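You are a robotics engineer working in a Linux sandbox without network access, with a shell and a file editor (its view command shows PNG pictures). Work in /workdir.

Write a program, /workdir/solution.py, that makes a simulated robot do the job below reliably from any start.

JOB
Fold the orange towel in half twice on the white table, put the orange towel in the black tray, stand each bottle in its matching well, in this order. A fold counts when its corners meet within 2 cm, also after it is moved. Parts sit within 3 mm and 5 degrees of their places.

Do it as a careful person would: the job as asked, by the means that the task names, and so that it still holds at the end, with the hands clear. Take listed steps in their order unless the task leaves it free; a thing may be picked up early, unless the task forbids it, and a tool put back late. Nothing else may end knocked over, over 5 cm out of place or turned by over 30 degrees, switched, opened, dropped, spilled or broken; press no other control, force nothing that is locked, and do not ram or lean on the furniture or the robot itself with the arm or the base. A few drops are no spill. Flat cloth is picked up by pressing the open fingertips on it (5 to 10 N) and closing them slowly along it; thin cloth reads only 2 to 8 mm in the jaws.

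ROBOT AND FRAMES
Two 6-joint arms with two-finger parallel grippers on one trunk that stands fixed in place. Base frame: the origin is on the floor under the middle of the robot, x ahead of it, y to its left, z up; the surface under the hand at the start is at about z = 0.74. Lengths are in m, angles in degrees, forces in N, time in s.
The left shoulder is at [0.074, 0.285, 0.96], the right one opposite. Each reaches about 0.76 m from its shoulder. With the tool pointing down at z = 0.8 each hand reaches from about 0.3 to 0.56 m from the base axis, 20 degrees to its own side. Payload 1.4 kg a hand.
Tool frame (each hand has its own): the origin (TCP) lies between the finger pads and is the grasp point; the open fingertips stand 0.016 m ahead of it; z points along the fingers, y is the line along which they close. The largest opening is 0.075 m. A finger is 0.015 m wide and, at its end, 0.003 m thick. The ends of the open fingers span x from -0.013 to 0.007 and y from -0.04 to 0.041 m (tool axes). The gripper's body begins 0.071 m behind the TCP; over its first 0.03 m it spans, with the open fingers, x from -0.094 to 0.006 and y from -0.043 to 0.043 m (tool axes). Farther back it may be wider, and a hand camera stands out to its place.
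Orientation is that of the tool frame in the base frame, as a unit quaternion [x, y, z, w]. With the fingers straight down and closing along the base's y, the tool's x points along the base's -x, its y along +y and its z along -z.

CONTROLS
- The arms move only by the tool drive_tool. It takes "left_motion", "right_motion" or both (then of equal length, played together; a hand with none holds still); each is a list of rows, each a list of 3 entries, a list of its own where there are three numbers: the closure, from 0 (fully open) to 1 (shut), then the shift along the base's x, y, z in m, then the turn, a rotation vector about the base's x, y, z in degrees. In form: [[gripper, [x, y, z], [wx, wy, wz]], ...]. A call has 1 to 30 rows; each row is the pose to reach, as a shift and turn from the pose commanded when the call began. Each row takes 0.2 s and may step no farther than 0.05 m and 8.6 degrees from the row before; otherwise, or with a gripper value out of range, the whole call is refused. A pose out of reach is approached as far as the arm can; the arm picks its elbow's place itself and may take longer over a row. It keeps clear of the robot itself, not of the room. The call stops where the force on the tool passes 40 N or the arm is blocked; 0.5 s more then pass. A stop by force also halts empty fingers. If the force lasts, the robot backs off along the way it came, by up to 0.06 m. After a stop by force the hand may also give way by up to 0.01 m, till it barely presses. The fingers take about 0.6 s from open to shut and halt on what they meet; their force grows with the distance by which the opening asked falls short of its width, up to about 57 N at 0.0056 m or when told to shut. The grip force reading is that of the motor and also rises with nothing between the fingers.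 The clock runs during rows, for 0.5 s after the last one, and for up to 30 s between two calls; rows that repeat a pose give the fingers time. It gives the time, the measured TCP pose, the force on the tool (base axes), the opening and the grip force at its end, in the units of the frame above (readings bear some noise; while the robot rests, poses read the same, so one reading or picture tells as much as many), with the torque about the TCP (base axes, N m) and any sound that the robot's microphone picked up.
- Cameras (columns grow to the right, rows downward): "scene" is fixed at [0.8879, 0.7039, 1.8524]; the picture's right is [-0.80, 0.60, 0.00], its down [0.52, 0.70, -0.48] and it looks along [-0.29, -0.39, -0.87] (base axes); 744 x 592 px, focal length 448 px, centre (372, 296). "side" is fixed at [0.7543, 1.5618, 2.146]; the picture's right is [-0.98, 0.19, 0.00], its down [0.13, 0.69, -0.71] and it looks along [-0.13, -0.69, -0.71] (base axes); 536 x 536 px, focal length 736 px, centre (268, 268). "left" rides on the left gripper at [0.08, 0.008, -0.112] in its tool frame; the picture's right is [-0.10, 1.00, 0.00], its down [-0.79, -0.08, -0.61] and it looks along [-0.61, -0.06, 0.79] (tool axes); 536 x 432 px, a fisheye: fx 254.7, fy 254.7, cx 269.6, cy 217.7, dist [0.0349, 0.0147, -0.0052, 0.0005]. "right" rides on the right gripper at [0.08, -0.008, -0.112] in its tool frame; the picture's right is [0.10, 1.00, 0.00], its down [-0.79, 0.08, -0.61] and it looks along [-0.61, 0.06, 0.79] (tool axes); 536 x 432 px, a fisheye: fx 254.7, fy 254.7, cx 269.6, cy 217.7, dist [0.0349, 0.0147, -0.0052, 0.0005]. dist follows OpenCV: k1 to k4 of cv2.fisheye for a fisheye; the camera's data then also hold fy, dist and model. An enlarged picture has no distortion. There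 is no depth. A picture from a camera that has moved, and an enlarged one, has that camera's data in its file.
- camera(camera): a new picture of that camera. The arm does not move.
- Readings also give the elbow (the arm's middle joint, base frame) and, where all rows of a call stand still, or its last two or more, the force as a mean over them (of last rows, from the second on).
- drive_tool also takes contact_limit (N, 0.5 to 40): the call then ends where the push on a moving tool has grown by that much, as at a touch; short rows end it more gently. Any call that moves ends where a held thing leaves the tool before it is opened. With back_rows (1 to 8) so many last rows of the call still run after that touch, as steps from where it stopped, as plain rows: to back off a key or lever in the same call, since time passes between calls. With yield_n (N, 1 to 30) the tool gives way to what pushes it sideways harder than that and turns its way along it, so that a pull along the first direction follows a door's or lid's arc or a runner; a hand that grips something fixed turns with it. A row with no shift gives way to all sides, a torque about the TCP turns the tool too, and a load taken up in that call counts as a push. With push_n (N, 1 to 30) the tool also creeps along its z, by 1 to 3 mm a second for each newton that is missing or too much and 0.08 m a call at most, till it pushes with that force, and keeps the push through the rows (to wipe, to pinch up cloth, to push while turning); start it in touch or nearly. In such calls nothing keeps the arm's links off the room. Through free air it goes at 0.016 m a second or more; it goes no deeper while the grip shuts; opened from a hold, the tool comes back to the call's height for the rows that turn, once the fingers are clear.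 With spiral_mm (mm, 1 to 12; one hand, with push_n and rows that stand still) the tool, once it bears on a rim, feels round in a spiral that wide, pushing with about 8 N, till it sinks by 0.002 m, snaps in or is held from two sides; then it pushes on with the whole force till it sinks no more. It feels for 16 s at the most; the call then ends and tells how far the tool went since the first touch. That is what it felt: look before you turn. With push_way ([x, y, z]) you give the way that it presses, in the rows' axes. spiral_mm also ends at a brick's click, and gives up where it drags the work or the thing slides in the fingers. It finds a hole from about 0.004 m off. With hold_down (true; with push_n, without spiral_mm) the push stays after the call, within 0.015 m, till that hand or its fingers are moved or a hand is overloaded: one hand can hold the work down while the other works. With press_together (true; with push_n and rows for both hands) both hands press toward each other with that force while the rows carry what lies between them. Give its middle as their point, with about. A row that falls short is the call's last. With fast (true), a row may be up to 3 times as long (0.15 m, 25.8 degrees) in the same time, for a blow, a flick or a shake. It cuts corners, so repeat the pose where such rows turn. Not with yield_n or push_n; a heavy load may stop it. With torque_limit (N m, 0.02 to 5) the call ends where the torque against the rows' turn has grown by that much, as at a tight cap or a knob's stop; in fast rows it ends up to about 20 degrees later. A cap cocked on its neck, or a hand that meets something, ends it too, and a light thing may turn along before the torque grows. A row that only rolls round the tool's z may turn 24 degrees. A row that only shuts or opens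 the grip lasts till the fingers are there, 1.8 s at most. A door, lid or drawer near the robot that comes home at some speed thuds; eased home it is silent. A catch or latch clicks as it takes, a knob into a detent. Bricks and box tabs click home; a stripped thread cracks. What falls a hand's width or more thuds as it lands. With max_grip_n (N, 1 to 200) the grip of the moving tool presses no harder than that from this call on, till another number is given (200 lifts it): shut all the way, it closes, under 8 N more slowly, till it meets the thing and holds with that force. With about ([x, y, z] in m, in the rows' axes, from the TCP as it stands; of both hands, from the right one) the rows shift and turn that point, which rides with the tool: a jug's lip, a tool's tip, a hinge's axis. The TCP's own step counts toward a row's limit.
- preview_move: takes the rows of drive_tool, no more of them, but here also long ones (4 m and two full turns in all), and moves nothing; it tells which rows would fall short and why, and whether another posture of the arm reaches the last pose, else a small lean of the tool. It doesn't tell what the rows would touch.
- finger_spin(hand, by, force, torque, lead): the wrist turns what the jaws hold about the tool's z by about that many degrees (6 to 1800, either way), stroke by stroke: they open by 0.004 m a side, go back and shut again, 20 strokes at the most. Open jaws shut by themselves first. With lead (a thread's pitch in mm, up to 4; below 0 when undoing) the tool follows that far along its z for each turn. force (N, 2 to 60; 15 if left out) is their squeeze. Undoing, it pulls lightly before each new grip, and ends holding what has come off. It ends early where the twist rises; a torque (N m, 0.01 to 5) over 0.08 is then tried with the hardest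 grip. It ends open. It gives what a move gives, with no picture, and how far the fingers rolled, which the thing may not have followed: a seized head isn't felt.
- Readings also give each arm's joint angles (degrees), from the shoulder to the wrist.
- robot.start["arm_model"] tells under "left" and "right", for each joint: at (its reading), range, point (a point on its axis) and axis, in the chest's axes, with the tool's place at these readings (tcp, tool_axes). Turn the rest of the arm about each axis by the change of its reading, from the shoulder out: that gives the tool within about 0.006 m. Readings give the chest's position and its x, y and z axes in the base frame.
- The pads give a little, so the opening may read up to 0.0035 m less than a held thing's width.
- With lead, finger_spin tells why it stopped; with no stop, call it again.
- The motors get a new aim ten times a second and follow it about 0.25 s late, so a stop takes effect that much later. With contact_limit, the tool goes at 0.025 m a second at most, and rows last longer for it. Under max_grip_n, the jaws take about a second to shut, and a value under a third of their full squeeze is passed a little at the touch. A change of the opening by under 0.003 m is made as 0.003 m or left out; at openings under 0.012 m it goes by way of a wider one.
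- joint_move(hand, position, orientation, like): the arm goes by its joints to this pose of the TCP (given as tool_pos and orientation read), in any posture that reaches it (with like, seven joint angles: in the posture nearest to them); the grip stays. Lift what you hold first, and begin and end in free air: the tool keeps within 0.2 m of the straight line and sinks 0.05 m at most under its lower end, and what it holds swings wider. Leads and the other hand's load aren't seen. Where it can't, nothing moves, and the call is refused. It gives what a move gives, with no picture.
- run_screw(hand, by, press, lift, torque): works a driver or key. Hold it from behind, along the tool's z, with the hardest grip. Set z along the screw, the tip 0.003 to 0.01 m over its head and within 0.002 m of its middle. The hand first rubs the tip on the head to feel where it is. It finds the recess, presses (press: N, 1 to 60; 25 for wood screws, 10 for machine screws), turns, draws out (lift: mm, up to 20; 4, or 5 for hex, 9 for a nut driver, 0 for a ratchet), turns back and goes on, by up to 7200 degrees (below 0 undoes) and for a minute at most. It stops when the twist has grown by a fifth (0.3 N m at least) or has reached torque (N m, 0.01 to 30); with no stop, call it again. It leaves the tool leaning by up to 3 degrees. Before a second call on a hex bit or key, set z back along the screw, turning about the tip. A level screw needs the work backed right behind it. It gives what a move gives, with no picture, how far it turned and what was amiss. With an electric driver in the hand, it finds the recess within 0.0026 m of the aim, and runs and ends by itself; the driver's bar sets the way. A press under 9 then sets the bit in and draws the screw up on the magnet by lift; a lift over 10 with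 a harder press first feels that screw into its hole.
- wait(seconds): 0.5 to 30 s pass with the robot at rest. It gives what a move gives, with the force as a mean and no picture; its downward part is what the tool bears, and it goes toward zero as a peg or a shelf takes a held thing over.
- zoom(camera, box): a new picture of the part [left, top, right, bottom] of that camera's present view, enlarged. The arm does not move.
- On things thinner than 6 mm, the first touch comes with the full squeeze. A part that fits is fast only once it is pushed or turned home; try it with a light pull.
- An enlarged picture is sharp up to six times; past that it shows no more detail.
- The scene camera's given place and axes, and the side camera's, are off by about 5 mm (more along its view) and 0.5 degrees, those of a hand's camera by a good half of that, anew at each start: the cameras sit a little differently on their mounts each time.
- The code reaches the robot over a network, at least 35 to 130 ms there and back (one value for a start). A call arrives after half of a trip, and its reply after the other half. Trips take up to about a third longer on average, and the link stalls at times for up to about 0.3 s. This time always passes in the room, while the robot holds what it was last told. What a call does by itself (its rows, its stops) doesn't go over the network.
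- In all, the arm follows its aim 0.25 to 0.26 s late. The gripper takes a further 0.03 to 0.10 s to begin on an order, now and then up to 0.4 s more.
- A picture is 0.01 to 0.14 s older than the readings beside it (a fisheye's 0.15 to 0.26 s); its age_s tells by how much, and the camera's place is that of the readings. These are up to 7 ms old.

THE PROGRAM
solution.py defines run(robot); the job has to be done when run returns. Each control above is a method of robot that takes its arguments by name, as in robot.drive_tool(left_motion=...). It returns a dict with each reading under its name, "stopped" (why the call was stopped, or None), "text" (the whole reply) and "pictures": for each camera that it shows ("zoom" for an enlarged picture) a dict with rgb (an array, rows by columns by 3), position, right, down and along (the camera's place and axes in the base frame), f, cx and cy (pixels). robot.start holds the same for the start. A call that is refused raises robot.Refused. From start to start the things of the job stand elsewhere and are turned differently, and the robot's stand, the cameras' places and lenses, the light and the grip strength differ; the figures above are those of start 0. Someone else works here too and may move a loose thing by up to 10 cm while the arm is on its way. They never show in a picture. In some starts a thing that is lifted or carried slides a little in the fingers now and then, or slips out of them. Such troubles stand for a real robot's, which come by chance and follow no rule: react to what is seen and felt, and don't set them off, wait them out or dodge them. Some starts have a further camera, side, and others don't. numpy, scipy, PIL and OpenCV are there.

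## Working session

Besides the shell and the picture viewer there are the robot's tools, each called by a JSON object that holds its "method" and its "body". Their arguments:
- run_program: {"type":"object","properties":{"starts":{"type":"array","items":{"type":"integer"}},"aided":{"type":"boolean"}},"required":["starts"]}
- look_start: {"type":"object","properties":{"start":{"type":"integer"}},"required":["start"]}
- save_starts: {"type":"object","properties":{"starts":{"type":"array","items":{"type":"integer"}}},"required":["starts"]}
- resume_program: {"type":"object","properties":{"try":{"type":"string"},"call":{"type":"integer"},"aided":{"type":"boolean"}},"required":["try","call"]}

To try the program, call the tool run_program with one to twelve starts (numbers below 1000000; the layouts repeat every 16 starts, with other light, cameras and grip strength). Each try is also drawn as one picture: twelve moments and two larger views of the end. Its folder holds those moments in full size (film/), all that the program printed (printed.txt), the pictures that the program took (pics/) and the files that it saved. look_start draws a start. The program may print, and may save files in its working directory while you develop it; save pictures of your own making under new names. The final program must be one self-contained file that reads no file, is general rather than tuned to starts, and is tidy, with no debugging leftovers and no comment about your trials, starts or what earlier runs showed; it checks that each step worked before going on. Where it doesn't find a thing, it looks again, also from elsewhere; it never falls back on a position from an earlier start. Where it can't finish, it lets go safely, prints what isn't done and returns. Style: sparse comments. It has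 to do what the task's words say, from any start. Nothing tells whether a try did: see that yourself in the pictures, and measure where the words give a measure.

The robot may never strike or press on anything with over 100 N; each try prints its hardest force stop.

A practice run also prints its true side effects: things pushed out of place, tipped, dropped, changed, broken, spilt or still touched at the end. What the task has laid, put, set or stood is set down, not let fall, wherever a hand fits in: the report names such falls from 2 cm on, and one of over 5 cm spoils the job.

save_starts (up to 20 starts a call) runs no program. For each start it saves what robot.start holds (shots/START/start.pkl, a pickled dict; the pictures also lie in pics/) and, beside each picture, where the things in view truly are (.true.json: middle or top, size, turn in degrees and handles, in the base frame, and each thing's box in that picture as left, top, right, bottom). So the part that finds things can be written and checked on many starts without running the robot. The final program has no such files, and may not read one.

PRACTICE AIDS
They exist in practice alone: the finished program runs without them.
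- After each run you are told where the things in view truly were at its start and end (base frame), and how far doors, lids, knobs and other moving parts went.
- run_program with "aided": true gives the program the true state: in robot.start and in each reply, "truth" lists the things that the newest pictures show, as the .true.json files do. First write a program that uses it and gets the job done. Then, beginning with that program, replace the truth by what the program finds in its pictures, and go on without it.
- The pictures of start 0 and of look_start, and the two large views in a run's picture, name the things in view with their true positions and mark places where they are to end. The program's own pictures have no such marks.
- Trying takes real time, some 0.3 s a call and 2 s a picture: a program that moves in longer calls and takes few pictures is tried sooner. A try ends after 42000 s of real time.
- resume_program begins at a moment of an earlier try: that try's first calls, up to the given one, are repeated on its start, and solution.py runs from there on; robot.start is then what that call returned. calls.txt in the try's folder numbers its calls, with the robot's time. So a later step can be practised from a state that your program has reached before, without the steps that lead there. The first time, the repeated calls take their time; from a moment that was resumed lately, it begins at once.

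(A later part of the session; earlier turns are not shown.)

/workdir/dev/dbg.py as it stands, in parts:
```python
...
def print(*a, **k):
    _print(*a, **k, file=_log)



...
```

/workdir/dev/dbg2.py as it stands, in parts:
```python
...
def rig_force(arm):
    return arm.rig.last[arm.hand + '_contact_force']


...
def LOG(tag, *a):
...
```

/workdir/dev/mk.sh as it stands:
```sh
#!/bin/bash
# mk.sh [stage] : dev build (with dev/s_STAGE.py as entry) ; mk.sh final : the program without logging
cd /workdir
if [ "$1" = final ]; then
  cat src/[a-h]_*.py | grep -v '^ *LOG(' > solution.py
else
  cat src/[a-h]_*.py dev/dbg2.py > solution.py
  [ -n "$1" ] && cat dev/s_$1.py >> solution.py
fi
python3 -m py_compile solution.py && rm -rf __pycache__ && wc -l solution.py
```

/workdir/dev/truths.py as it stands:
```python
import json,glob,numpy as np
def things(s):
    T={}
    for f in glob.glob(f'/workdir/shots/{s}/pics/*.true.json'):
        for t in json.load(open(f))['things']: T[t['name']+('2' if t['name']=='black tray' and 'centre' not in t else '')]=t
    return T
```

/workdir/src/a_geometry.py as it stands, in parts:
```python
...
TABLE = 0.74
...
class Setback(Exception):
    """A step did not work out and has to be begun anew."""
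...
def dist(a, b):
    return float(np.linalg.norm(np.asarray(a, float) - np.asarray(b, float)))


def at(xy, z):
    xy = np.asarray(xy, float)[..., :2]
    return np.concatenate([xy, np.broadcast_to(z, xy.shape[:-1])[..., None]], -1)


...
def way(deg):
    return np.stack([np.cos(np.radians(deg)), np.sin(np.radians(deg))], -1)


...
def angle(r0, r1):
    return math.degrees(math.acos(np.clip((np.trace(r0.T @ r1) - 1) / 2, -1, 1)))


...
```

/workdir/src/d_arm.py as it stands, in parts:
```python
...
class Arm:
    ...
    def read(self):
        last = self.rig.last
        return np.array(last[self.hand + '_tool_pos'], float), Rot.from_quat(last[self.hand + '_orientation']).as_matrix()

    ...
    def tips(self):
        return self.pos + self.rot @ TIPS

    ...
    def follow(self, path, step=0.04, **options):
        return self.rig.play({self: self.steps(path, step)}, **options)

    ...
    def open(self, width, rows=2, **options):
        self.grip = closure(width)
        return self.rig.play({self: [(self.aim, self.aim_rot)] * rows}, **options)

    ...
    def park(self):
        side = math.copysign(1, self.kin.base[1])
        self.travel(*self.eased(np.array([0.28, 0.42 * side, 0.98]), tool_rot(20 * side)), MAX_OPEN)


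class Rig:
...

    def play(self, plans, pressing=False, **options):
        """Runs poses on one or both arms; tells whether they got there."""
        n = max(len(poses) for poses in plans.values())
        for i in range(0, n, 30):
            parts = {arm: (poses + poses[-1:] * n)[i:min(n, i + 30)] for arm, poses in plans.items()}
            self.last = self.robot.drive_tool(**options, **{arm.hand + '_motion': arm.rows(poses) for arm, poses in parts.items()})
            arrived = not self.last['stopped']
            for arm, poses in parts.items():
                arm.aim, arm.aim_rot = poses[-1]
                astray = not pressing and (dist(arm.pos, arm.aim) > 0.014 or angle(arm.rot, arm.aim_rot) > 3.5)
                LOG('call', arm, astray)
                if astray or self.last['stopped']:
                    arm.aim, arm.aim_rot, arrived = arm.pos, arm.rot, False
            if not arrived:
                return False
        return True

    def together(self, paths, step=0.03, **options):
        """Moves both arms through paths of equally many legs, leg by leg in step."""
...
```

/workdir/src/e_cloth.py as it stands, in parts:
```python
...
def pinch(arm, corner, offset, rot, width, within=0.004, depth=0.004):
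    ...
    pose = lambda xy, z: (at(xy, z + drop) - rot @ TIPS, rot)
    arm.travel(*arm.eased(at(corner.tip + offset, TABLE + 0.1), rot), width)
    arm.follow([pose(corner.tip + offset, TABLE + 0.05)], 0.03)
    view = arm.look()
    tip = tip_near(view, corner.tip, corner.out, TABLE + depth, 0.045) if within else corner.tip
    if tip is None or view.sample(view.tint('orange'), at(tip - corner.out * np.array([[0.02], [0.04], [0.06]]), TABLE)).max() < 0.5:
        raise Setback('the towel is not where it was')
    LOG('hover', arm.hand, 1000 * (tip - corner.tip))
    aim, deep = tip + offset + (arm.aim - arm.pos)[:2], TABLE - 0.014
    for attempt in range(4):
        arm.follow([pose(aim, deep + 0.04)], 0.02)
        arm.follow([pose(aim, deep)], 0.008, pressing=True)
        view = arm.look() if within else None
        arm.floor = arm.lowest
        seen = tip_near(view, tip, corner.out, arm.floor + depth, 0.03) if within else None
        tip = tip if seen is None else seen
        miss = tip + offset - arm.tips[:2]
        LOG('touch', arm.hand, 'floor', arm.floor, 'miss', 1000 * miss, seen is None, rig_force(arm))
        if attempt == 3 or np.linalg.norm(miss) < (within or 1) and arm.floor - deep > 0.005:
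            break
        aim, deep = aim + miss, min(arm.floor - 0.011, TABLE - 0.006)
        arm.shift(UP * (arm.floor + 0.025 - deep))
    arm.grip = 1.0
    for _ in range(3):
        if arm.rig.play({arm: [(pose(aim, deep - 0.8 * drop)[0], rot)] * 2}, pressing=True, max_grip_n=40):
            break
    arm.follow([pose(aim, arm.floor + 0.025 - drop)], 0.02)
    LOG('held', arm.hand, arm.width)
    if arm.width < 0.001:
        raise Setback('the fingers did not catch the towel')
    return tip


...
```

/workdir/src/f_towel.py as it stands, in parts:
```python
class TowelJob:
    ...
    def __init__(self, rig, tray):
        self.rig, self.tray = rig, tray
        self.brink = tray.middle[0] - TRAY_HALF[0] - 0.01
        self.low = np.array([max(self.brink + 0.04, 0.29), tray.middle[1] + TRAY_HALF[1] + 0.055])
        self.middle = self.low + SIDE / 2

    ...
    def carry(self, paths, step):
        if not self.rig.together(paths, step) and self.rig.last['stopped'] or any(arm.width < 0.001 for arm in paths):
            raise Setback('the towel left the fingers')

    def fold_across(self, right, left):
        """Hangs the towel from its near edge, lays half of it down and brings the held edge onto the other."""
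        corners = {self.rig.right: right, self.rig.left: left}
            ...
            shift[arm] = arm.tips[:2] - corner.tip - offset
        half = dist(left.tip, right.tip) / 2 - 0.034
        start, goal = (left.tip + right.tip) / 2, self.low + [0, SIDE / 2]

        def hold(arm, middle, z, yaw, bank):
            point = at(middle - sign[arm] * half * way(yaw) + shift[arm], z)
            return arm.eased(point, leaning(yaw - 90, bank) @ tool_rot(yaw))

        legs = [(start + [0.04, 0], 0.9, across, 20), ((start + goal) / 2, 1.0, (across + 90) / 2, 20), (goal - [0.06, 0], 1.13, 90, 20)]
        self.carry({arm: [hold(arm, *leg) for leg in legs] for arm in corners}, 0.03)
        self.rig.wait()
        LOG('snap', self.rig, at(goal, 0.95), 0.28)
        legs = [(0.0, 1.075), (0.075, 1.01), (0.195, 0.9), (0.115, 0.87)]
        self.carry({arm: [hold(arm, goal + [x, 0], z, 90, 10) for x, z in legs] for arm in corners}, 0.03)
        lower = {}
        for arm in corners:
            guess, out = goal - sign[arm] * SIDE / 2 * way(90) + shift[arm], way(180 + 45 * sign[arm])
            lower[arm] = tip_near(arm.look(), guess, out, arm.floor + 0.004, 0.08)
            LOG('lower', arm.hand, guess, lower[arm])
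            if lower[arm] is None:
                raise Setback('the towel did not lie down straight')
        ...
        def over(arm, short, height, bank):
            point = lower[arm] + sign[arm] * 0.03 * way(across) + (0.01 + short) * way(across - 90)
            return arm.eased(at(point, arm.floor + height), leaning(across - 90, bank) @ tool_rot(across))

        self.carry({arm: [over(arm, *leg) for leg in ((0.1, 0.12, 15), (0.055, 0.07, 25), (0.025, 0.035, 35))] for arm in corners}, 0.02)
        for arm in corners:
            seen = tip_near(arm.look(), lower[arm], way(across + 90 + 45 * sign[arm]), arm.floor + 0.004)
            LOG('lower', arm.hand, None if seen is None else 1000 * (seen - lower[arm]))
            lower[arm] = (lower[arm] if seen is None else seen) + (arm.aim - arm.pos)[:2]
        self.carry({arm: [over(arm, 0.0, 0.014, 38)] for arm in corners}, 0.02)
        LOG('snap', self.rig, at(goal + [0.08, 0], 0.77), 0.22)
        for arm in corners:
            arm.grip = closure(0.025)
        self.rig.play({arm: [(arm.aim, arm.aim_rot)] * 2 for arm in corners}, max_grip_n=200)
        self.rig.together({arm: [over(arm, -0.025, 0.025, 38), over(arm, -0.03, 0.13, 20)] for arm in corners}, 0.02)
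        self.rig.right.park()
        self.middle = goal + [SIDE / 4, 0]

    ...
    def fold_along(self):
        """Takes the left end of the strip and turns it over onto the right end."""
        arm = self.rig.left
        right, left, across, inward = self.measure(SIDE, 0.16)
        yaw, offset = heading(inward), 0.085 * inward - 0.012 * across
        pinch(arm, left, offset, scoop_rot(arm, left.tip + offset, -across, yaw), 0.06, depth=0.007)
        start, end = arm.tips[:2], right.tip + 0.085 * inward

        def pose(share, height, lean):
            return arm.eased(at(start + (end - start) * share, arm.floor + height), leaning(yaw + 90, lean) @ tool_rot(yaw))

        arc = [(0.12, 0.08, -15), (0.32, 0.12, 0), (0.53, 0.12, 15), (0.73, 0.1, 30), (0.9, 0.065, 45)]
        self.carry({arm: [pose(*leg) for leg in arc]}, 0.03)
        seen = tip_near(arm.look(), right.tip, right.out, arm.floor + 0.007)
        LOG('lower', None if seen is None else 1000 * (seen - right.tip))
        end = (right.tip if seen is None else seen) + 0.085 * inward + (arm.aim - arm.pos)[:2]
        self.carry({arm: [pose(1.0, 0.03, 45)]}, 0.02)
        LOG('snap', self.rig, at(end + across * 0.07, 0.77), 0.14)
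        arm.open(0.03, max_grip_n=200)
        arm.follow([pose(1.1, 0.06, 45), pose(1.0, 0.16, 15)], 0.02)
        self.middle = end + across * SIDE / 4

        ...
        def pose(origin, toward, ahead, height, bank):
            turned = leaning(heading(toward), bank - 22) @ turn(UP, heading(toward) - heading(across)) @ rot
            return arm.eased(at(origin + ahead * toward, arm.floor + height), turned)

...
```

View /tmp/m.png

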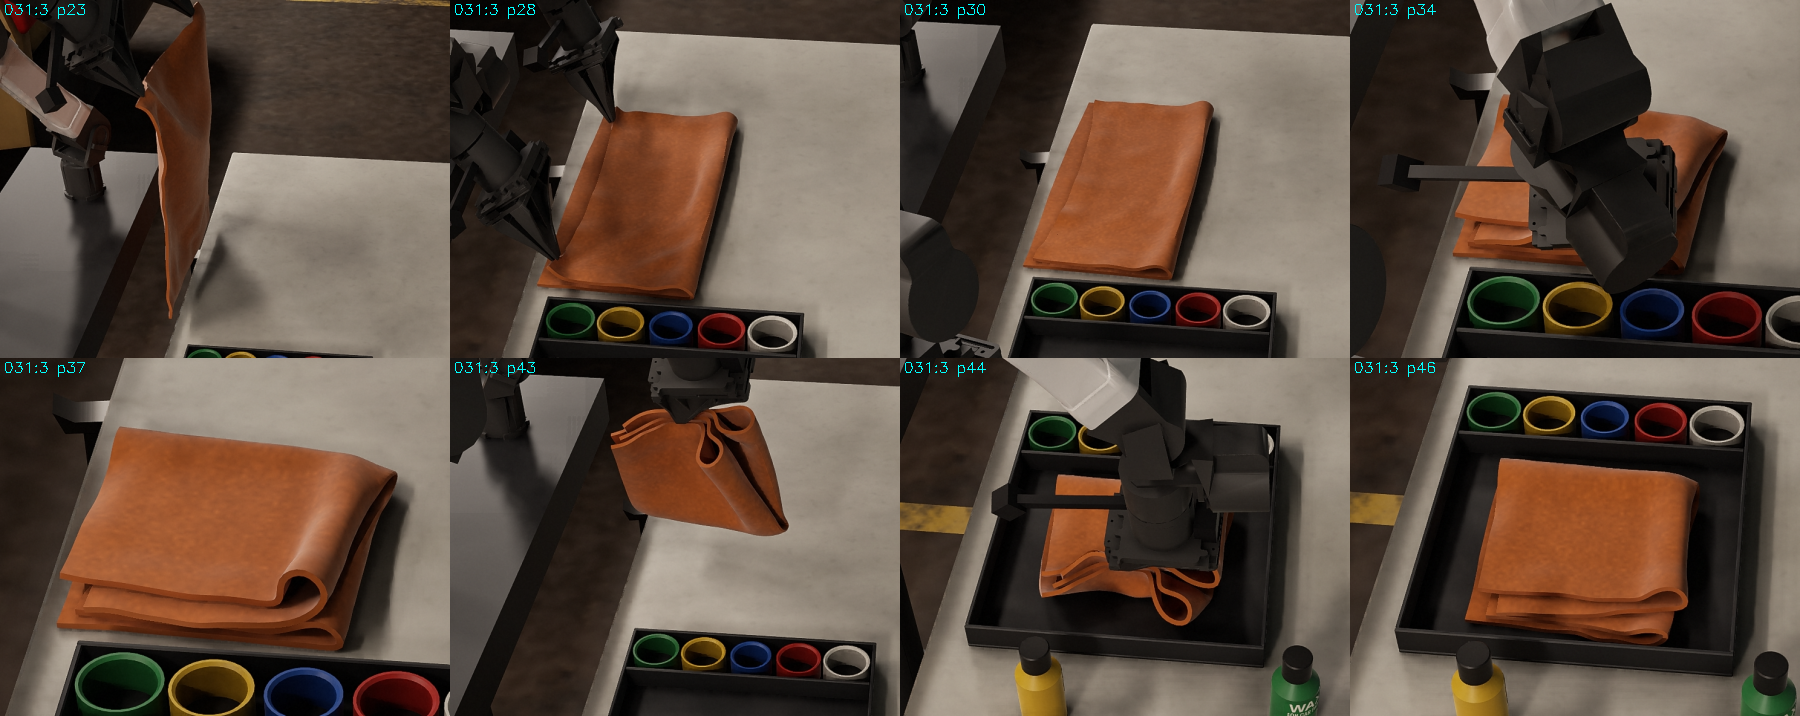

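```bash
cd /workdir && python3 - <<'E'
import re
p='src/d_arm.py'; s=open(p).read()
s=s.replace("""    def play(self, plans, pressing=False, **options):
        \"\"\"Runs poses on one or both arms; tells whether they got there.\"\"\"""","""    def play(self, plans, **options):
        \"\"\"Runs poses on one or both arms; tells whether they got there.\"\"\"""")
s=s.replace("""            arrived = not self.last['stopped']
            for arm, poses in parts.items():
                arm.aim, arm.aim_rot = poses[-1]
                astray = not pressing and (dist(arm.pos, arm.aim) > 0.014 or angle(arm.rot, arm.aim_rot) > 3.5)
""","""            arrived, short = not self.last['stopped'], 'out of reach' in self.last['text']
            for arm, poses in parts.items():
                arm.aim, arm.aim_rot = poses[-1]
                astray = dist(arm.pos, arm.aim) > (0.012 if short else 0.045) or angle(arm.rot, arm.aim_rot) > (3 if short else 12)
""")
open(p,'w').write(s)
p='src/e_cloth.py'; s=open(p).read()
s=s.replace("arm.follow([pose(aim, deep)], 0.008, pressing=True)","arm.follow([pose(aim, deep)], 0.008)")
s=s.replace("""    aim, deep = tip + offset + (arm.aim - arm.pos)[:2], TABLE - 0.014
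""","""    give = float(np.clip(0.06 * dist(tip, arm.kin.base) ** 2, 0.005, 0.012))
    aim, deep = tip + offset + (arm.aim - arm.pos)[:2], TABLE - give - 0.002
""")
s=s.replace("arm.floor - deep > 0.005:","arm.floor - deep > give / 2:")
s=s.replace("min(arm.floor - 0.011, TABLE - 0.006)","min(arm.floor - give, TABLE - give / 2)")
s=s.replace("""    arm.grip = 1.0
    for _ in range(3):
        if arm.rig.play({arm: [(pose(aim, deep - 0.8 * drop)[0], rot)] * 2}, pressing=True, max_grip_n=40):
            break
    arm.follow([pose(aim, arm.floor + 0.025 - drop)], 0.02)
    LOG('held', arm.hand, arm.width)
""","""    arm.grip = 1.0
    sinking = [pose(aim, max(deep, arm.floor - 1.3 * give) - share * drop) for share in (0, 0.2, 0.4, 0.6, 0.8, 0.8, 0.8)]
    if not arm.rig.play({arm: sinking}, max_grip_n=40):
        arm.open(0.0, max_grip_n=40)
    LOG('shut', rig_force(arm))
    arm.follow([pose(aim, arm.floor + 0.025 - drop)], 0.02)
    LOG('held', arm.hand, arm.width)
""")
open(p,'w').write(s)
p='src/f_towel.py'; s=open(p).read()
s=s.replace("max(self.brink + 0.04, 0.29)","max(self.brink + 0.04, 0.31)")
s=s.replace("""        if not self.rig.together(paths, step) and self.rig.last['stopped'] or any(arm.width < 0.001 for arm in paths):
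            raise Setback('the towel left the fingers')""","""        self.rig.together(paths, step)
        if any(arm.width < 0.001 for arm in paths):
            raise Setback('the towel left the fingers')
        if self.rig.last['stopped']:
            raise Setback('the arms were stopped')""")
s=s.replace("(goal - [0.06, 0], 1.13, 90, 20)]","(goal - [0.015, 0], 1.12, 90, 20)]")
s=s.replace("legs = [(0.0, 1.075), (0.075, 1.01), (0.195, 0.9), (0.115, 0.87)]","legs = [(0.035, 1.075), (0.11, 1.01), (0.2, 0.91), (0.145, 0.875)]")
s=s.replace("""        self.rig.right.park()
        self.middle = goal""","""        LOG('snap', self.rig, at(goal + [0.08, 0], 0.77), 0.22)
        self.rig.right.park()
        self.middle = goal""")
s=s.replace("(0.01 + short) * way(across - 90)","(0.002 + short) * way(across - 90)")
s=s.replace("""        start, end = arm.tips[:2], right.tip + 0.085 * inward
""","""        start, end = arm.tips[:2], right.tip + 0.085 * inward
        LOG('snap', self.rig, at(start, 0.77), 0.12)
""")
open(p,'w').write(s)
E
grep -n "pressing" src/*.py; dev/mk.sh; python3 - <<'E'
import sys; sys.path.insert(0,'/workdir/dev')
from truths import things
for s in range(16):
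    T=things(s); t=[x for x in T.values() if 'tray' in x['name'] and 'centre' in x][0] if isinstance(T,dict) else [x for x in T if 'tray' in x['name'] and 'centre' in x][0]
    print(s,t['centre'][:2],end='; ')
E
```

```text
1126 solution.py
0 [0.37, -0.125]; 1 [0.42, -0.125]; 2 [0.32, -0.025]; 3 [0.42, -0.125]; 4 [0.47, -0.175]; 5 [0.32, -0.175]; 6 [0.42, -0.125]; 7 [0.37, -0.075]; 8 [0.42, -0.025]; 9 [0.47, -0.175]; 10 [0.32, -0.025]; 11 [0.47, -0.075]; 12 [0.47, -0.075]; 13 [0.47, -0.175]; 14 [0.47, -0.075]; 15 [0.37, -0.075]; 
```

{"method": "run_program", "body": {"starts": [0,1,2,3,4,7,8,12], "aided": true}}

```text
start 0: the program ran to its end; ended at 147 s after 102 calls; force stops 0; side effects: pk towel is still touched; picture: runs/032_start0/film.png
truly, at the start (base frame, m): orange towel middle [0.423, 0.229, 0.76], its own corners [[0.398, 0.278, 0.743], [0.293, 0.218, 0.743], [0.557, 0.095, 0.746], [0.434, 0.325, 0.747]], 35% lying open; white table top [0.55, 0.065, 0.74], turned -90.0 degrees; black tray top [0.37, -0.158, 0.744], turned -90.0 degrees; glaze bottle middle [0.266, -0.332, 0.795], turned 4.0 degrees; polish bottle middle [0.383, -0.345, 0.795], turned -53.0 degrees; sealant bottle middle [0.661, -0.224, 0.79], turned -32.0 degrees; compound bottle middle [0.274, -0.435, 0.79], turned 103.0 degrees; wax bottle middle [0.682, -0.352, 0.785], turned -171.0 degrees; black tray middle [0.37, -0.125, 0.755], turned -90.0 degrees
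truly, at the end (base frame, m): orange towel middle [0.492, 0.36, 0.743], its own corners [[0.313, 0.512, 0.743], [0.339, 0.16, 0.761], [0.669, 0.208, 0.748], [0.659, 0.557, 0.743]], 95% lying open; white table top [0.55, 0.065, 0.74], turned -90.0 degrees; black tray top [0.37, -0.158, 0.744], turned -90.0 degrees; glaze bottle middle [0.266, -0.332, 0.795], turned 4.0 degrees; polish bottle middle [0.383, -0.345, 0.795], turned -53.0 degrees; sealant bottle middle [0.661, -0.224, 0.79], turned -32.0 degrees; compound bottle middle [0.274, -0.435, 0.79], turned 103.0 degrees; wax bottle middle [0.682, -0.352, 0.785], turned -171.0 degrees; black tray middle [0.37, -0.125, 0.755], turned -90.0 degrees

start 1: the program ran to its end; ended at 170 s after 116 calls; force stops 0; side effects: pk towel is still touched; picture: runs/032_start1/film.png
truly, at the start (base frame, m): orange towel middle [0.506, 0.284, 0.761], its own corners [[0.497, 0.341, 0.743], [0.38, 0.297, 0.743], [0.609, 0.182, 0.745], [0.541, 0.387, 0.744]], 31% lying open; white table top [0.6, 0.065, 0.74], turned -90.0 degrees; black tray top [0.42, -0.158, 0.744], turned -90.0 degrees; glaze bottle middle [0.331, -0.355, 0.795], turned 174.0 degrees; polish bottle middle [0.449, -0.423, 0.795], turned 26.0 degrees; sealant bottle middle [0.375, -0.418, 0.79], turned -113.0 degrees; compound bottle middle [0.449, -0.331, 0.79], turned 153.0 degrees; wax bottle middle [0.698, -0.322, 0.785], turned 121.0 degrees; black tray middle [0.42, -0.125, 0.755], turned -90.0 degrees
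truly, at the end (base frame, m): orange towel middle [0.492, 0.262, 0.744], its own corners [[0.65, 0.441, 0.743], [0.306, 0.43, 0.743], [0.336, 0.085, 0.771], [0.675, 0.086, 0.743]], 96% lying open; white table top [0.6, 0.065, 0.74], turned -90.0 degrees; black tray top [0.42, -0.158, 0.744], turned -90.0 degrees; glaze bottle middle [0.331, -0.355, 0.795], turned 174.0 degrees; polish bottle middle [0.449, -0.423, 0.795], turned 26.0 degrees; sealant bottle middle [0.375, -0.418, 0.79], turned -113.0 degrees; compound bottle middle [0.449, -0.331, 0.79], turned 153.0 degrees; wax bottle middle [0.698, -0.322, 0.785], turned 121.0 degrees; black tray middle [0.42, -0.125, 0.755], turned -90.0 degrees

start 2: the program ran to its end; ended at 213 s after 170 calls; force stops 0; side effects: none; picture: runs/032_start2/film.png
truly, at the start (base frame, m): orange towel middle [0.401, 0.299, 0.761], its own corners [[0.381, 0.376, 0.743], [0.305, 0.28, 0.743], [0.555, 0.202, 0.746], [0.42, 0.399, 0.753]], 31% lying open; white table top [0.5, 0.165, 0.74], turned -90.0 degrees; black tray top [0.32, -0.058, 0.744], turned -90.0 degrees; glaze bottle middle [0.23, -0.24, 0.795], turned -153.0 degrees; polish bottle middle [0.319, -0.304, 0.795], turned 35.0 degrees; sealant bottle middle [0.592, -0.2, 0.79], turned -62.0 degrees; compound bottle middle [0.459, -0.337, 0.79], turned 74.0 degrees; wax bottle middle [0.611, -0.043, 0.785], turned -3.0 degrees; black tray middle [0.32, -0.025, 0.755], turned -90.0 degrees; timing belt middle [0.38, -0.685, 0.751], turned 0.0 degrees; brown kit box lid flap middle [0.335, -0.791, 0.741], turned to 0.0 degrees (shut 90.0, open 0.0)
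truly, at the end (base frame, m): orange towel middle [0.468, 0.389, 0.743], its own corners [[0.315, 0.573, 0.743], [0.277, 0.217, 0.743], [0.629, 0.209, 0.75], [0.664, 0.54, 0.749]], 96% lying open; white table top [0.5, 0.165, 0.74], turned -90.0 degrees; black tray top [0.32, -0.058, 0.744], turned -90.0 degrees; glaze bottle middle [0.23, -0.24, 0.795], turned -153.0 degrees; polish bottle middle [0.319, -0.304, 0.795], turned 35.0 degrees; sealant bottle middle [0.592, -0.2, 0.79], turned -62.0 degrees; compound bottle middle [0.459, -0.337, 0.79], turned 74.0 degrees; wax bottle middle [0.611, -0.043, 0.785], turned -3.0 degrees; black tray middle [0.32, -0.025, 0.755], turned -90.0 degrees
truly, parts that move: brown kit box lid flap turns from 90 (shut) to 0 (open) degrees: 0 at the start, 0 to 0 on the way, 0 at the end

start 3: the program ran to its end; ended at 230 s after 172 calls; force stops 0; side effects: none; picture: runs/032_start3/film.png
truly, at the start (base frame, m): orange towel middle [0.486, 0.254, 0.76], its own corners [[0.396, 0.308, 0.743], [0.38, 0.19, 0.743], [0.67, 0.215, 0.745], [0.472, 0.356, 0.745]], 33% lying open; white table top [0.6, 0.065, 0.74], turned -90.0 degrees; black tray top [0.42, -0.158, 0.744], turned -90.0 degrees; glaze bottle middle [0.506, -0.456, 0.795], turned -60.0 degrees; polish bottle middle [0.4, -0.483, 0.795], turned 138.0 degrees; sealant bottle middle [0.682, -0.286, 0.79], turned 160.0 degrees; compound bottle middle [0.368, -0.352, 0.79], turned 158.0 degrees; wax bottle middle [0.59, -0.333, 0.785], turned 37.0 degrees; black tray middle [0.42, -0.125, 0.755], turned -90.0 degrees; timing belt middle [0.48, -0.785, 0.751], turned 0.0 degrees; brown kit box lid flap middle [0.435, -0.891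, 0.741], turned to 0.0 degrees (shut 90.0, open 0.0)
truly, at the end (base frame, m): orange towel middle [0.415, -0.161, 0.759], its own corners [[0.336, -0.245, 0.753], [0.336, -0.247, 0.747], [0.353, -0.255, 0.769], [0.361, -0.259, 0.75]], 27% lying open; white table top [0.6, 0.065, 0.74], turned -90.0 degrees; black tray top [0.42, -0.158, 0.744], turned -90.0 degrees; glaze bottle middle [0.506, -0.456, 0.795], turned -60.0 degrees; polish bottle middle [0.4, -0.483, 0.795], turned 138.0 degrees; sealant bottle middle [0.682, -0.286, 0.79], turned 160.0 degrees; compound bottle middle [0.368, -0.352, 0.79], turned 158.0 degrees; wax bottle middle [0.59, -0.333, 0.785], turned 37.0 degrees; black tray middle [0.42, -0.125, 0.755], turned -90.0 degrees
truly, parts that move: brown kit box lid flap turns from 90 (shut) to 0 (open) degrees: 0 at the start, 0 to 0 on the way, 0 at the end

start 4: the program ran to its end; ended at 158 s after 116 calls; force stops 0; side effects: pk towel is still touched; picture: runs/032_start4/film.png
truly, at the start (base frame, m): orange towel middle [0.543, 0.241, 0.76], its own corners [[0.516, 0.29, 0.743], [0.416, 0.228, 0.743], [0.679, 0.142, 0.745], [0.58, 0.362, 0.744]], 34% lying open; white table top [0.65, 0.015, 0.74], turned -90.0 degrees; black tray top [0.47, -0.208, 0.744], turned -90.0 degrees; glaze bottle middle [0.37, -0.38, 0.795], turned -150.0 degrees; polish bottle middle [0.534, -0.501, 0.795], turned -34.0 degrees; sealant bottle middle [0.709, -0.353, 0.79], turned -66.0 degrees; compound bottle middle [0.383, -0.514, 0.79], turned -171.0 degrees; wax bottle middle [0.491, -0.424, 0.785], turned 53.0 degrees; black tray middle [0.47, -0.175, 0.755], turned -90.0 degrees
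truly, at the end (base frame, m): orange towel middle [0.492, 0.194, 0.777], its own corners [[0.483, 0.349, 0.87], [0.505, 0.039, 0.882], [0.377, 0.025, 0.743], [0.403, 0.38, 0.743]], 50% lying open; white table top [0.65, 0.015, 0.74], turned -90.0 degrees; black tray top [0.47, -0.208, 0.744], turned -90.0 degrees; glaze bottle middle [0.37, -0.38, 0.795], turned -150.0 degrees; polish bottle middle [0.534, -0.501, 0.795], turned -34.0 degrees; sealant bottle middle [0.709, -0.353, 0.79], turned -66.0 degrees; compound bottle middle [0.383, -0.514, 0.79], turned -171.0 degrees; wax bottle middle [0.491, -0.424, 0.785], turned 53.0 degrees; black tray middle [0.47, -0.175, 0.755], turned -90.0 degrees

start 7: the program ran to its end; ended at 126 s after 98 calls; force stops 0; side effects: none; picture: runs/032_start7/film.png
truly, at the start (base frame, m): orange towel middle [0.398, 0.407, 0.759], its own corners [[0.324, 0.462, 0.743], [0.294, 0.348, 0.743], [0.573, 0.357, 0.745], [0.408, 0.523, 0.743]], 31% lying open; white table top [0.55, 0.115, 0.74], turned -90.0 degrees; black tray top [0.37, -0.108, 0.744], turned -90.0 degrees; glaze bottle middle [0.327, -0.305, 0.795], turned 20.0 degrees; polish bottle middle [0.395, -0.37, 0.795], turned 10.0 degrees; sealant bottle middle [0.257, -0.414, 0.79], turned 83.0 degrees; compound bottle middle [0.481, -0.403, 0.79], turned 16.0 degrees; wax bottle middle [0.638, -0.307, 0.785], turned 86.0 degrees; black tray middle [0.37, -0.075, 0.755], turned -90.0 degrees
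truly, at the end (base frame, m): orange towel middle [0.467, 0.353, 0.747], its own corners [[0.329, 0.525, 0.743], [0.287, 0.169, 0.743], [0.631, 0.259, 0.746], [0.676, 0.47, 0.745]], 80% lying open; white table top [0.55, 0.115, 0.74], turned -90.0 degrees; black tray top [0.37, -0.108, 0.744], turned -90.0 degrees; glaze bottle middle [0.327, -0.305, 0.795], turned 20.0 degrees; polish bottle middle [0.395, -0.37, 0.795], turned 10.0 degrees; sealant bottle middle [0.257, -0.414, 0.79], turned 83.0 degrees; compound bottle middle [0.481, -0.403, 0.79], turned 16.0 degrees; wax bottle middle [0.638, -0.307, 0.785], turned 86.0 degrees; black tray middle [0.37, -0.075, 0.755], turned -90.0 degrees

start 8: the program ran to its end; ended at 201 s after 153 calls; force stops 0; side effects: none; picture: runs/032_start8/film.png
truly, at the start (base frame, m): orange towel middle [0.514, 0.331, 0.757], its own corners [[0.42, 0.381, 0.743], [0.425, 0.267, 0.743], [0.696, 0.282, 0.746], [0.507, 0.446, 0.744]], 37% lying open; white table top [0.6, 0.165, 0.74], turned -90.0 degrees; black tray top [0.42, -0.058, 0.744], turned -90.0 degrees; glaze bottle middle [0.317, -0.303, 0.795], turned -42.0 degrees; polish bottle middle [0.559, -0.305, 0.795], turned 73.0 degrees; sealant bottle middle [0.497, -0.231, 0.79], turned 166.0 degrees; compound bottle middle [0.666, -0.306, 0.79], turned -68.0 degrees; wax bottle middle [0.35, -0.231, 0.785], turned 157.0 degrees; black tray middle [0.42, -0.025, 0.755], turned -90.0 degrees; timing belt middle [0.48, -0.685, 0.751], turned 0.0 degrees; brown kit box lid flap middle [0.435, -0.791, 0.741], turned to 0.0 degrees (shut 90.0, open 0.0)
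truly, at the end (base frame, m): orange towel middle [0.333, 0.325, 0.751], its own corners [[0.232, 0.225, 0.743], [0.293, 0.188, 0.745], [0.232, 0.476, 0.747], [0.237, 0.228, 0.749]], 38% lying open; white table top [0.6, 0.165, 0.74], turned -90.0 degrees; black tray top [0.42, -0.058, 0.744], turned -90.0 degrees; glaze bottle middle [0.317, -0.303, 0.795], turned -42.0 degrees; polish bottle middle [0.559, -0.305, 0.795], turned 73.0 degrees; sealant bottle middle [0.497, -0.231, 0.79], turned 166.0 degrees; compound bottle middle [0.666, -0.306, 0.79], turned -68.0 degrees; wax bottle middle [0.35, -0.231, 0.785], turned 157.0 degrees; timing belt middle [0.48, -0.685, 0.751], turned 0.0 degrees; black tray middle [0.42, -0.025, 0.755], turned -90.0 degrees
truly, parts that move: brown kit box lid flap turns from 90 (shut) to 0 (open) degrees: 0 at the start, 0 to 0 on the way, 0 at the end

start 12: the program ran to its end; ended at 303 s after 232 calls; force stops 0; side effects: none; picture: runs/032_start12/film.png
truly, at the start (base frame, m): orange towel middle [0.568, 0.34, 0.758], its own corners [[0.517, 0.393, 0.743], [0.452, 0.284, 0.743], [0.734, 0.286, 0.746], [0.581, 0.444, 0.743]], 36% lying open; white table top [0.65, 0.115, 0.74], turned -90.0 degrees; black tray top [0.47, -0.108, 0.744], turned -90.0 degrees; glaze bottle middle [0.397, -0.325, 0.795], turned 175.0 degrees; polish bottle middle [0.549, -0.28, 0.795], turned -102.0 degrees; sealant bottle middle [0.729, -0.203, 0.79], turned 67.0 degrees; compound bottle middle [0.321, -0.295, 0.79], turned -160.0 degrees; wax bottle middle [0.527, -0.355, 0.785], turned 179.0 degrees; black tray middle [0.47, -0.075, 0.755], turned -90.0 degrees; timing belt middle [0.53, -0.735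, 0.751], turned 0.0 degrees; brown kit box lid flap middle [0.485, -0.841, 0.741], turned to 0.0 degrees (shut 90.0, open 0.0); brown kit box left lid wing middle [0.374, -0.943, 0.741], turned to 0.0 degrees (shut 90.0, open 0.0)
truly, at the end (base frame, m): orange towel middle [0.433, -0.021, 0.762], its own corners [[0.442, -0.202, 0.748], [0.321, 0.09, 0.744], [0.301, 0.112, 0.758], [0.452, -0.073, 0.761]], 42% lying open; white table top [0.65, 0.115, 0.74], turned -90.0 degrees; black tray top [0.469, -0.112, 0.744], turned -89.0 degrees; glaze bottle middle [0.397, -0.325, 0.795], turned 175.0 degrees; polish bottle middle [0.549, -0.28, 0.795], turned -102.0 degrees; sealant bottle middle [0.729, -0.203, 0.79], turned 67.0 degrees; compound bottle middle [0.321, -0.295, 0.79], turned -160.0 degrees; wax bottle middle [0.527, -0.355, 0.785], turned 179.0 degrees; black tray middle [0.469, -0.079, 0.755], turned -89.0 degrees
truly, parts that move: brown kit box lid flap turns from 90 (shut) to 0 (open) degrees: 0 at the start, 0 to 0 on the way, 0 at the end; brown kit box left lid wing turns from 90 (shut) to 0 (open) degrees: 0 at the start, 0 to 0 on the way, 0 at the end
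```

```bash
cd /workdir; for s in 0 1 2 4 7; do echo "== $s"; grep -v 'hover\|tray\|mount\|shape\|touch\|shut' runs/032_start$s/log.txt | grep -v '^  ' | cut -c1-170 | tail -n 16; done
```

```text
== 0
[20 p6] pull 0.0000 L [0.4005 0.3275] 0.0000 [0.59   0.5939]
[28 p7] held left 0.0077
[38 p9] pull 0.0000 NR [0.3311 0.44  ] 1.0000 [0.31   0.0739]
[48 p11] held left 0.0037
[55 p12] pull 0.0000 FL [0.5694 0.4901] 1.0000 [0.67   0.5739]
[70 p15] held left 0.0020
[77 p16] stage fold1
[92 p19] held right 0.0022
[102 p21] call left  [-1.1 -3.  -0.5] 0.7000 stopped in row 2 (left hand): the held thing left the tool; the commanded pose is now the measured one
[102 p21] held left 0.0000
[102 p21] crash Traceback (most recent call last):
<run_path>.Setback: the fingers did not catch the towel

== 1
[20 p6] pull 0.0000 L [0.4899 0.3914] 0.0000 [0.59   0.5991]
[28 p7] held left 0.0078
[35 p8] pull 0.0000 NR [0.5858 0.1613] 1.0000 [0.31   0.0791]
[45 p10] held left 0.0023
[52 p11] pull 0.0000 FR [0.6606 0.1987] 1.0000 [0.667  0.0791]
[67 p14] held left 0.0032
[74 p15] pull 0.0000 NL [0.3774 0.4326] 1.0000 [0.31   0.4361]
[84 p17] held left 0.0026
[91 p18] stage fold1
[101 p20] held right 0.0023
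[116 p23] held left 0.0000
[116 p23] crash Traceback (most recent call last):
<run_path>.Setback: the fingers did not catch the towel

== 2
[34 p9] held left 0.0113
[44 p11] pull 0.0000 NR [0.3676 0.439 ] 1.0000 [0.31   0.1796]
[54 p13] held left 0.0041
[64 p15] pull 0.0000 FR [0.642  0.3102] 0.9401 [0.697  0.1596]
[79 p18] held left 0.0027
[86 p19] pull 0.0000 NL [0.3604 0.4787] 0.0000 [0.33   0.6896]
[94 p20] held left 0.0046
[104 p22] pull 0.0000 NR [0.2427 0.405 ] 1.0000 [0.31   0.1796]
[110 p23] call left  [-0.8  1.7 10.5] 0.4000 left hand out of reach, approached as far as the arm can: row 5 (row 5: the arm would meet the robot's body; short by 0.008 m
[114 p24] held left 0.0038
[121 p25] pull 0.0000 FL [0.5173 0.6328] 1.0000 [0.667  0.5366]
[136 p28] held left 0.0027
[146 p30] stage fold1
[169 p35] crash Traceback (most recent call last):
Refused: row 1 steps farther than a row can; nothing moved

== 4
[20 p6] pull 0.0000 L [0.5945 0.3649] 0.0000 [0.6423 0.5536]
[28 p7] held left 0.0040
[35 p8] pull 0.0000 NR [0.4322 0.2169] 0.0000 [0.3623 0.0336]
[43 p9] held left 0.0045
[53 p11] pull 0.0000 NL [0.3731 0.3613] 0.2672 [0.3823 0.5436]
[61 p12] held left 0.0085
[68 p13] pull 0.0000 FR [0.6037 0.1429] 1.0000 [0.688 0.039]
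[78 p15] held left 0.0025
[85 p16] stage fold1
[100 p19] held right 0.0035
[110 p21] held left 0.0045
[113 p22] snap gaps03/12/all (308 341 465) ((322 357 1111) (338 46 1120) (350 33 779) (350 384 805))
[116 p23] lower right [0.3566 0.0068] None
[116 p23] crash Traceback (most recent call last):
<run_path>.Setback: the towel did not lie down straight

== 7
[20 p6] pull 0.0000 L [0.4442 0.5375] 0.0000 [0.59   0.6542]
[28 p7] held left 0.0027
[35 p8] pull 0.0000 NR [0.311  0.3456] 0.8018 [0.31   0.1342]
[45 p10] held left 0.0043
[52 p11] pull 0.0000 FL [0.5487 0.5673] 1.0000 [0.667  0.4912]
[67 p14] held left 0.0040
[74 p15] stage fold1
[97 p20] crash Traceback (most recent call last):
Refused: row 1 steps farther than a row can; nothing moved
```

```bash
cd /workdir && for s in 0 1 2 3 4 7 8 12; do echo "== $s"; sed -n '/stage fold1/,$p' runs/032_start$s/log.txt | grep -v '^  \|mount\|shape\|truth' | cut -c1-175 | head -n 42 | awk -v s=$s '(s==3||s==8||s==12) || /touch|shut|held|hover/'; done
```

```text
== 0
[81 p17] hover right [-13.2  10.8]
[85 p18] touch right floor 0.7495 miss [-5.1 -7.7] False (-2.1000 -2.7000 7.6000)
[90 p19] touch right floor 0.7499 miss [ 0.1031 -0.5721] False (-0.2000 -0.7000 4.6000)
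[91 p19] shut (-1.3000 -2.8000 3.0000)
[92 p19] held right 0.0022
[96 p20] hover left [-5.2  2.2]
[100 p21] touch left floor 0.7397 miss [ 1.  -1.7] False (-1.8000 -1.2000 9.9000)
[101 p21] shut (-1.7000 -0.2000 3.9000)
[102 p21] call left  [-1.1 -3.  -0.5] 0.7000 stopped in row 2 (left hand): the held thing left the tool; the commanded pose is now the measured one
[102 p21] held left 0.0000
== 1
[95 p19] hover right [-5.2 -0.2]
[99 p20] touch right floor 0.7462 miss [-1.8 -2.7] False (-1.9000 -2.5000 6.3000)
[100 p20] shut (-0.6000 1.5000 3.1000)
[101 p20] held right 0.0023
[105 p21] hover left [-3.7  6.7]
[109 p22] touch left floor 0.7428 miss [-7.5 -3.6] False (-4.4000 0.5000 12.2000)
[114 p23] touch left floor 0.7433 miss [-3.2  1.4] False (-1.3000 0.4000 6.5000)
[115 p23] shut (-2.0000 -1.0000 5.3000)
[116 p23] held left 0.0000
== 2
[150 p31] hover right [-9.2 -8.2]
[154 p32] touch right floor 0.9208 miss [-8.  38.4] True (-0.2000 -1.9000 -0.1000)
[159 p33] touch right floor 0.9207 miss [-7.9 38.3] True (-0.1000 -1.2000 0.2000)
[164 p34] touch right floor 0.9604 miss [-6.1 22.4] True (-0.1000 -3.7000 -0.7000)
[169 p35] touch right floor 0.9623 miss [-4.2 23.2] True (1.1000 -2.7000 0.1000)
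== 3
[72 p15] stage fold1
[76 p16] hover right [-2.2 -9.7]
[80 p17] touch right floor 0.7474 miss [-0.6 -6.4] False (-3.0000 -1.8000 7.6000)
[85 p18] touch right floor 0.7475 miss [-0.8079  0.7178] False (-2.3000 -1.9000 5.7000)
[86 p18] shut (-1.0000 -2.9000 3.4000)
[87 p18] held right 0.0023
[91 p19] hover left [-0.6  3.6]
[95 p20] touch left floor 0.7431 miss [-2.  -2.3] False (-5.9000 -1.4000 16.6000)
[96 p20] shut (0.9000 0.1000 3.8000)
[97 p20] held left 0.0027
[100 p21] snap gaps03/12/all (328 354 487) ((273 102 1105) (276 88 768) (296 441 759) (309 428 1115))
[103 p22] lower right [0.3077 0.0712] [0.304  0.0795]
[105 p23] lower left [0.3088 0.4485] [0.2962 0.4472]
[108 p24] lower right [-2.7  7.3]
[110 p25] lower left [0.8 3.2]
[112 p26] snap gaps03/12/all (347 355 355) ((295 91 764) (297 87 743) (307 442 743) (317 437 760))
[115 p27] snap gaps03/12/all (345 355 355) ((295 93 749) (297 87 743) (308 442 743) (316 437 756))
[116 p27] stage fold2
[119 p28] oblong (0.3685 0.1909) 0.9379 90.0000
[120 p29] snap gaps03/12/all (345 355 355) ((295 93 749) (297 87 743) (308 442 743) (316 437 756))
[124 p30] hover left [-1.2 -5.8]
[128 p31] touch left floor 0.7448 miss [1.1954 1.2582] False (-1.5000 -1.5000 4.7000)
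[129 p31] shut (-3.2000 -1.9000 6.9000)
[130 p31] held left 0.0039
[131 p32] snap gaps03/12/all (345 357 357) ((295 93 749) (297 87 743) (313 444 744) (319 437 758))
[134 p33] lower [ -6.2 -10.2]
[136 p34] snap gaps03/12/all (31 28 31) ((292 88 749) (294 82 743) (309 85 767) (318 71 750))
[138 p34] stage stow
[144 p36] oblong (0.1909 0.2021) 0.9199 90.0000
[145 p37] snap gaps03/12/all (29 28 29) ((292 88 749) (294 82 743) (308 85 767) (316 72 749))
[150 p38] hover right [  2.3 -15.7]
[154 p39] touch right floor 0.7442 miss [-1.  -4.1] False (-1.6000 -1.9000 6.4000)
[159 p40] touch right floor 0.7445 miss [ 1.196  -1.0496] False (-0.6000 -0.6000 4.7000)
[160 p40] shut (-0.9000 -0.4000 3.8000)
[161 p40] held right 0.0140
[163 p41] snap gaps03/12/all (26 90 90) ((329 126 937) (348 113 932) (296 158 990) (333 138 960))
[166 p42] snap gaps03/12/all (34 43 43) ((347 -246 761) (349 -248 755) (350 -232 795) (379 -247 771))
[172 p44] snap gaps03/12/all (29 29 29) ((336 -245 753) (336 -247 747) (353 -255 769) (361 -259 750))
[172 p44] end 229.9000
== 4
[89 p17] hover right [ -2.4 -14.6]
[93 p18] touch right floor 0.7457 miss [-4.3 -8.6] False (-1.7000 -4.0000 5.9000)
[98 p19] touch right floor 0.7460 miss [-0.3  2. ] False (-0.7000 -3.3000 3.8000)
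[99 p19] shut (-0.8000 0.0000 4.2000)
[100 p19] held right 0.0035
[104 p20] hover left [-21.4   2. ]
[108 p21] touch left floor 0.7407 miss [ 1.0107 -0.2544] False (-4.0000 -1.2000 9.9000)
[109 p21] shut (-2.5000 -0.1000 9.1000)
[110 p21] held left 0.0045
== 7
[78 p16] hover right [-1.2  0.8]
[82 p17] touch right floor 0.9125 miss [ 1.5 72.1] True (-1.1000 -1.4000 -0.3000)
[87 p18] touch right floor 0.9657 miss [ 1.9 42.9] True (0.0000 -1.5000 -0.2000)
[92 p19] touch right floor 0.9686 miss [ 2.4 38.2] True (-1.3000 -0.9000 0.1000)
[97 p20] touch right floor 0.9698 miss [ 2.6 37.8] True (0.7000 -1.1000 0.8000)
== 8
[73 p15] stage fold1
[77 p16] hover right [-18.2  16.3]
[81 p17] touch right floor 0.7516 miss [ -0.1 -21.5] False (-2.4000 -5.4000 6.0000)
[86 p18] touch right floor 0.7512 miss [ 6.1 -1.3] False (-2.1000 -4.3000 5.1000)
[91 p19] touch right floor 0.7515 miss [-1.2301  0.0263] False (-3.5000 -4.0000 4.0000)
[92 p19] shut (-4.1000 -5.5000 2.8000)
[93 p19] held right 0.0025
[97 p20] hover left [-13.7   2.3]
[101 p21] touch left floor 0.7428 miss [0.6858 0.6618] False (-3.8000 -1.5000 12.0000)
[102 p21] shut (-0.4000 2.7000 3.6000)
[103 p21] held left 0.0029
[106 p22] snap gaps03/12/all (336 351 490) ((287 188 1096) (273 196 753) (233 545 765) (277 523 1117))
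[109 p23] lower right [0.2987 0.1674] [0.2858 0.2029]
[111 p24] lower left [0.2971 0.5308] [0.2334 0.5684]
[114 p25] lower right [-0.2 -7.2]
[116 p26] lower left None
[118 p27] snap gaps03/12/all (359 348 376) ((293 208 769) (288 190 744) (266 537 742) (242 563 752))
[120 p27] call right astray [  21.5    6.5 -115.9] 15.8000 right hand out of reach, approached as far as the arm can: row 1 (row 1: the arm would meet the robot's body; short 
[120 p27] call left astray [  13.1    1.3 -114.4] 17.9000 right hand out of reach, approached as far as the arm can: row 1 (row 1: the arm would meet the robot's body; short b
[121 p28] snap gaps03/12/all (345 350 375) ((265 219 769) (290 190 744) (268 539 743) (240 562 743))
[122 p28] stage fold2
[125 p29] oblong (0.3772 0.2130) 0.8566 87.7486
[126 p30] snap gaps03/12/all (317 350 375) ((231 245 742) (290 190 744) (268 539 743) (240 562 743))
[130 p31] hover left [-7.7  3.7]
[134 p32] touch left floor 0.7448 miss [-5.6  3. ] False (-0.9000 -0.4000 5.4000)
[139 p33] touch left floor 0.7454 miss [ 0.5297 -0.0121] False (0.5000 1.0000 2.4000)
[140 p33] shut (-0.5000 -0.4000 2.6000)
[141 p33] held left 0.0022
[142 p34] snap gaps03/12/all (322 352 379) ((231 243 741) (292 189 744) (267 540 743) (244 565 750))
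[145 p35] lower [-9.8 -3.5]
[147 p36] snap gaps03/12/all (15 294 294) ((233 226 743) (293 188 744) (233 476 747) (238 228 757))
[149 p36] stage stow
[152 p37] oblong (0.3071 0.2133) 0.7349 89.5364
[153 p38] snap gaps03/12/all (8 294 294) ((232 225 743) (293 188 745) (232 476 747) (237 228 749))
[153 p38] crash Traceback (most recent call last):
<run_path>.Setback: the fold came out crooked

== 12
[117 p23] stage fold1
[121 p24] hover right [-13.7  15.8]
[125 p25] touch right floor 0.7495 miss [ -4.9 -10.7] False (-3.8000 -5.4000 6.8000)
[130 p26] touch right floor 0.7495 miss [-0.1667 -0.2735] False (-2.8000 -4.9000 6.0000)
[131 p26] shut (-1.3000 -1.8000 3.5000)
[132 p26] held right 0.0019
[136 p27] hover left [-13.2   6.8]
[140 p28] touch left floor 0.7475 miss [-4.   2.1] False (-4.8000 -1.8000 11.0000)
[145 p29] touch left floor 0.7485 miss [-1.5  1.4] False (-1.9000 -1.3000 6.9000)
[146 p29] shut (-2.7000 -1.4000 5.7000)
[147 p29] held left 0.0029
[150 p30] snap gaps03/12/all (354 350 495) ((313 474 1105) (322 136 1105) (333 124 755) (316 478 751))
[153 p31] lower right [0.335  0.1238] [0.3407 0.1138]
[155 p32] lower left [0.3358 0.481 ] [0.3281 0.4758]
[158 p33] lower right [-21.5   9.2]
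[160 p34] lower left [3.8 7.2]
[162 p35] snap gaps03/12/all (16 20 355) ((338 471 750) (323 127 761) (329 126 742) (349 480 742))
[165 p36] snap gaps03/12/all (24 11 359) ((335 474 756) (309 124 755) (310 125 744) (354 480 743))
[166 p36] stage fold2
[169 p37] oblong (0.3824 0.1875) 0.9466 82.5955
[170 p38] snap gaps03/12/all (24 11 359) ((335 474 756) (309 124 755) (310 125 744) (354 480 743))
[174 p39] hover left [-3.2  2.2]
[178 p40] touch left floor 0.7461 miss [-2.5  3.6] False (-1.1000 0.3000 5.8000)
[183 p41] touch left floor 0.7466 miss [-0.7  2.2] False (-0.5000 0.0000 5.2000)
[184 p41] shut (2.0000 2.0000 5.5000)
[185 p41] held left 0.0039
[186 p42] snap gaps03/12/all (28 11 357) ((333 474 759) (310 125 755) (311 126 744) (355 479 743))
[189 p43] lower [-12.2  12.7]
[191 p44] snap gaps03/12/all (131 12 133) ((303 122 765) (302 121 755) (303 122 743) (398 212 764))
[193 p44] stage stow
[199 p46] oblong (0.1972 0.1855) 0.9161 79.1890
[200 p47] snap gaps03/12/all (131 12 133) ((303 122 764) (302 121 755) (303 122 743) (401 209 764))
[205 p48] hover right [-2.6  7.1]
[209 p49] touch right floor 0.7429 miss [ -8.3 -10.1] False (0.7000 -0.6000 3.8000)
[214 p50] touch right floor 0.7494 miss [ 1.6 -4.4] False (-1.9000 -0.1000 4.4000)
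[219 p51] touch right floor 0.7505 miss [ 2.8 -0.3] False (-1.0000 -0.3000 4.0000)
[220 p51] shut (-0.2000 -1.7000 4.6000)
[221 p51] held right 0.0037
[223 p52] snap gaps03/12/all (117 11 264) ((308 203 991) (294 109 755) (295 110 744) (408 197 930))
[226 p53] snap gaps03/12/all (128 34 343) ((441 -201 753) (321 90 744) (300 112 759) (452 -74 761))
[232 p55] snap gaps03/12/all (130 33 344) ((442 -202 748) (321 90 744) (301 112 758) (452 -73 761))
[232 p55] end 302.4000
```

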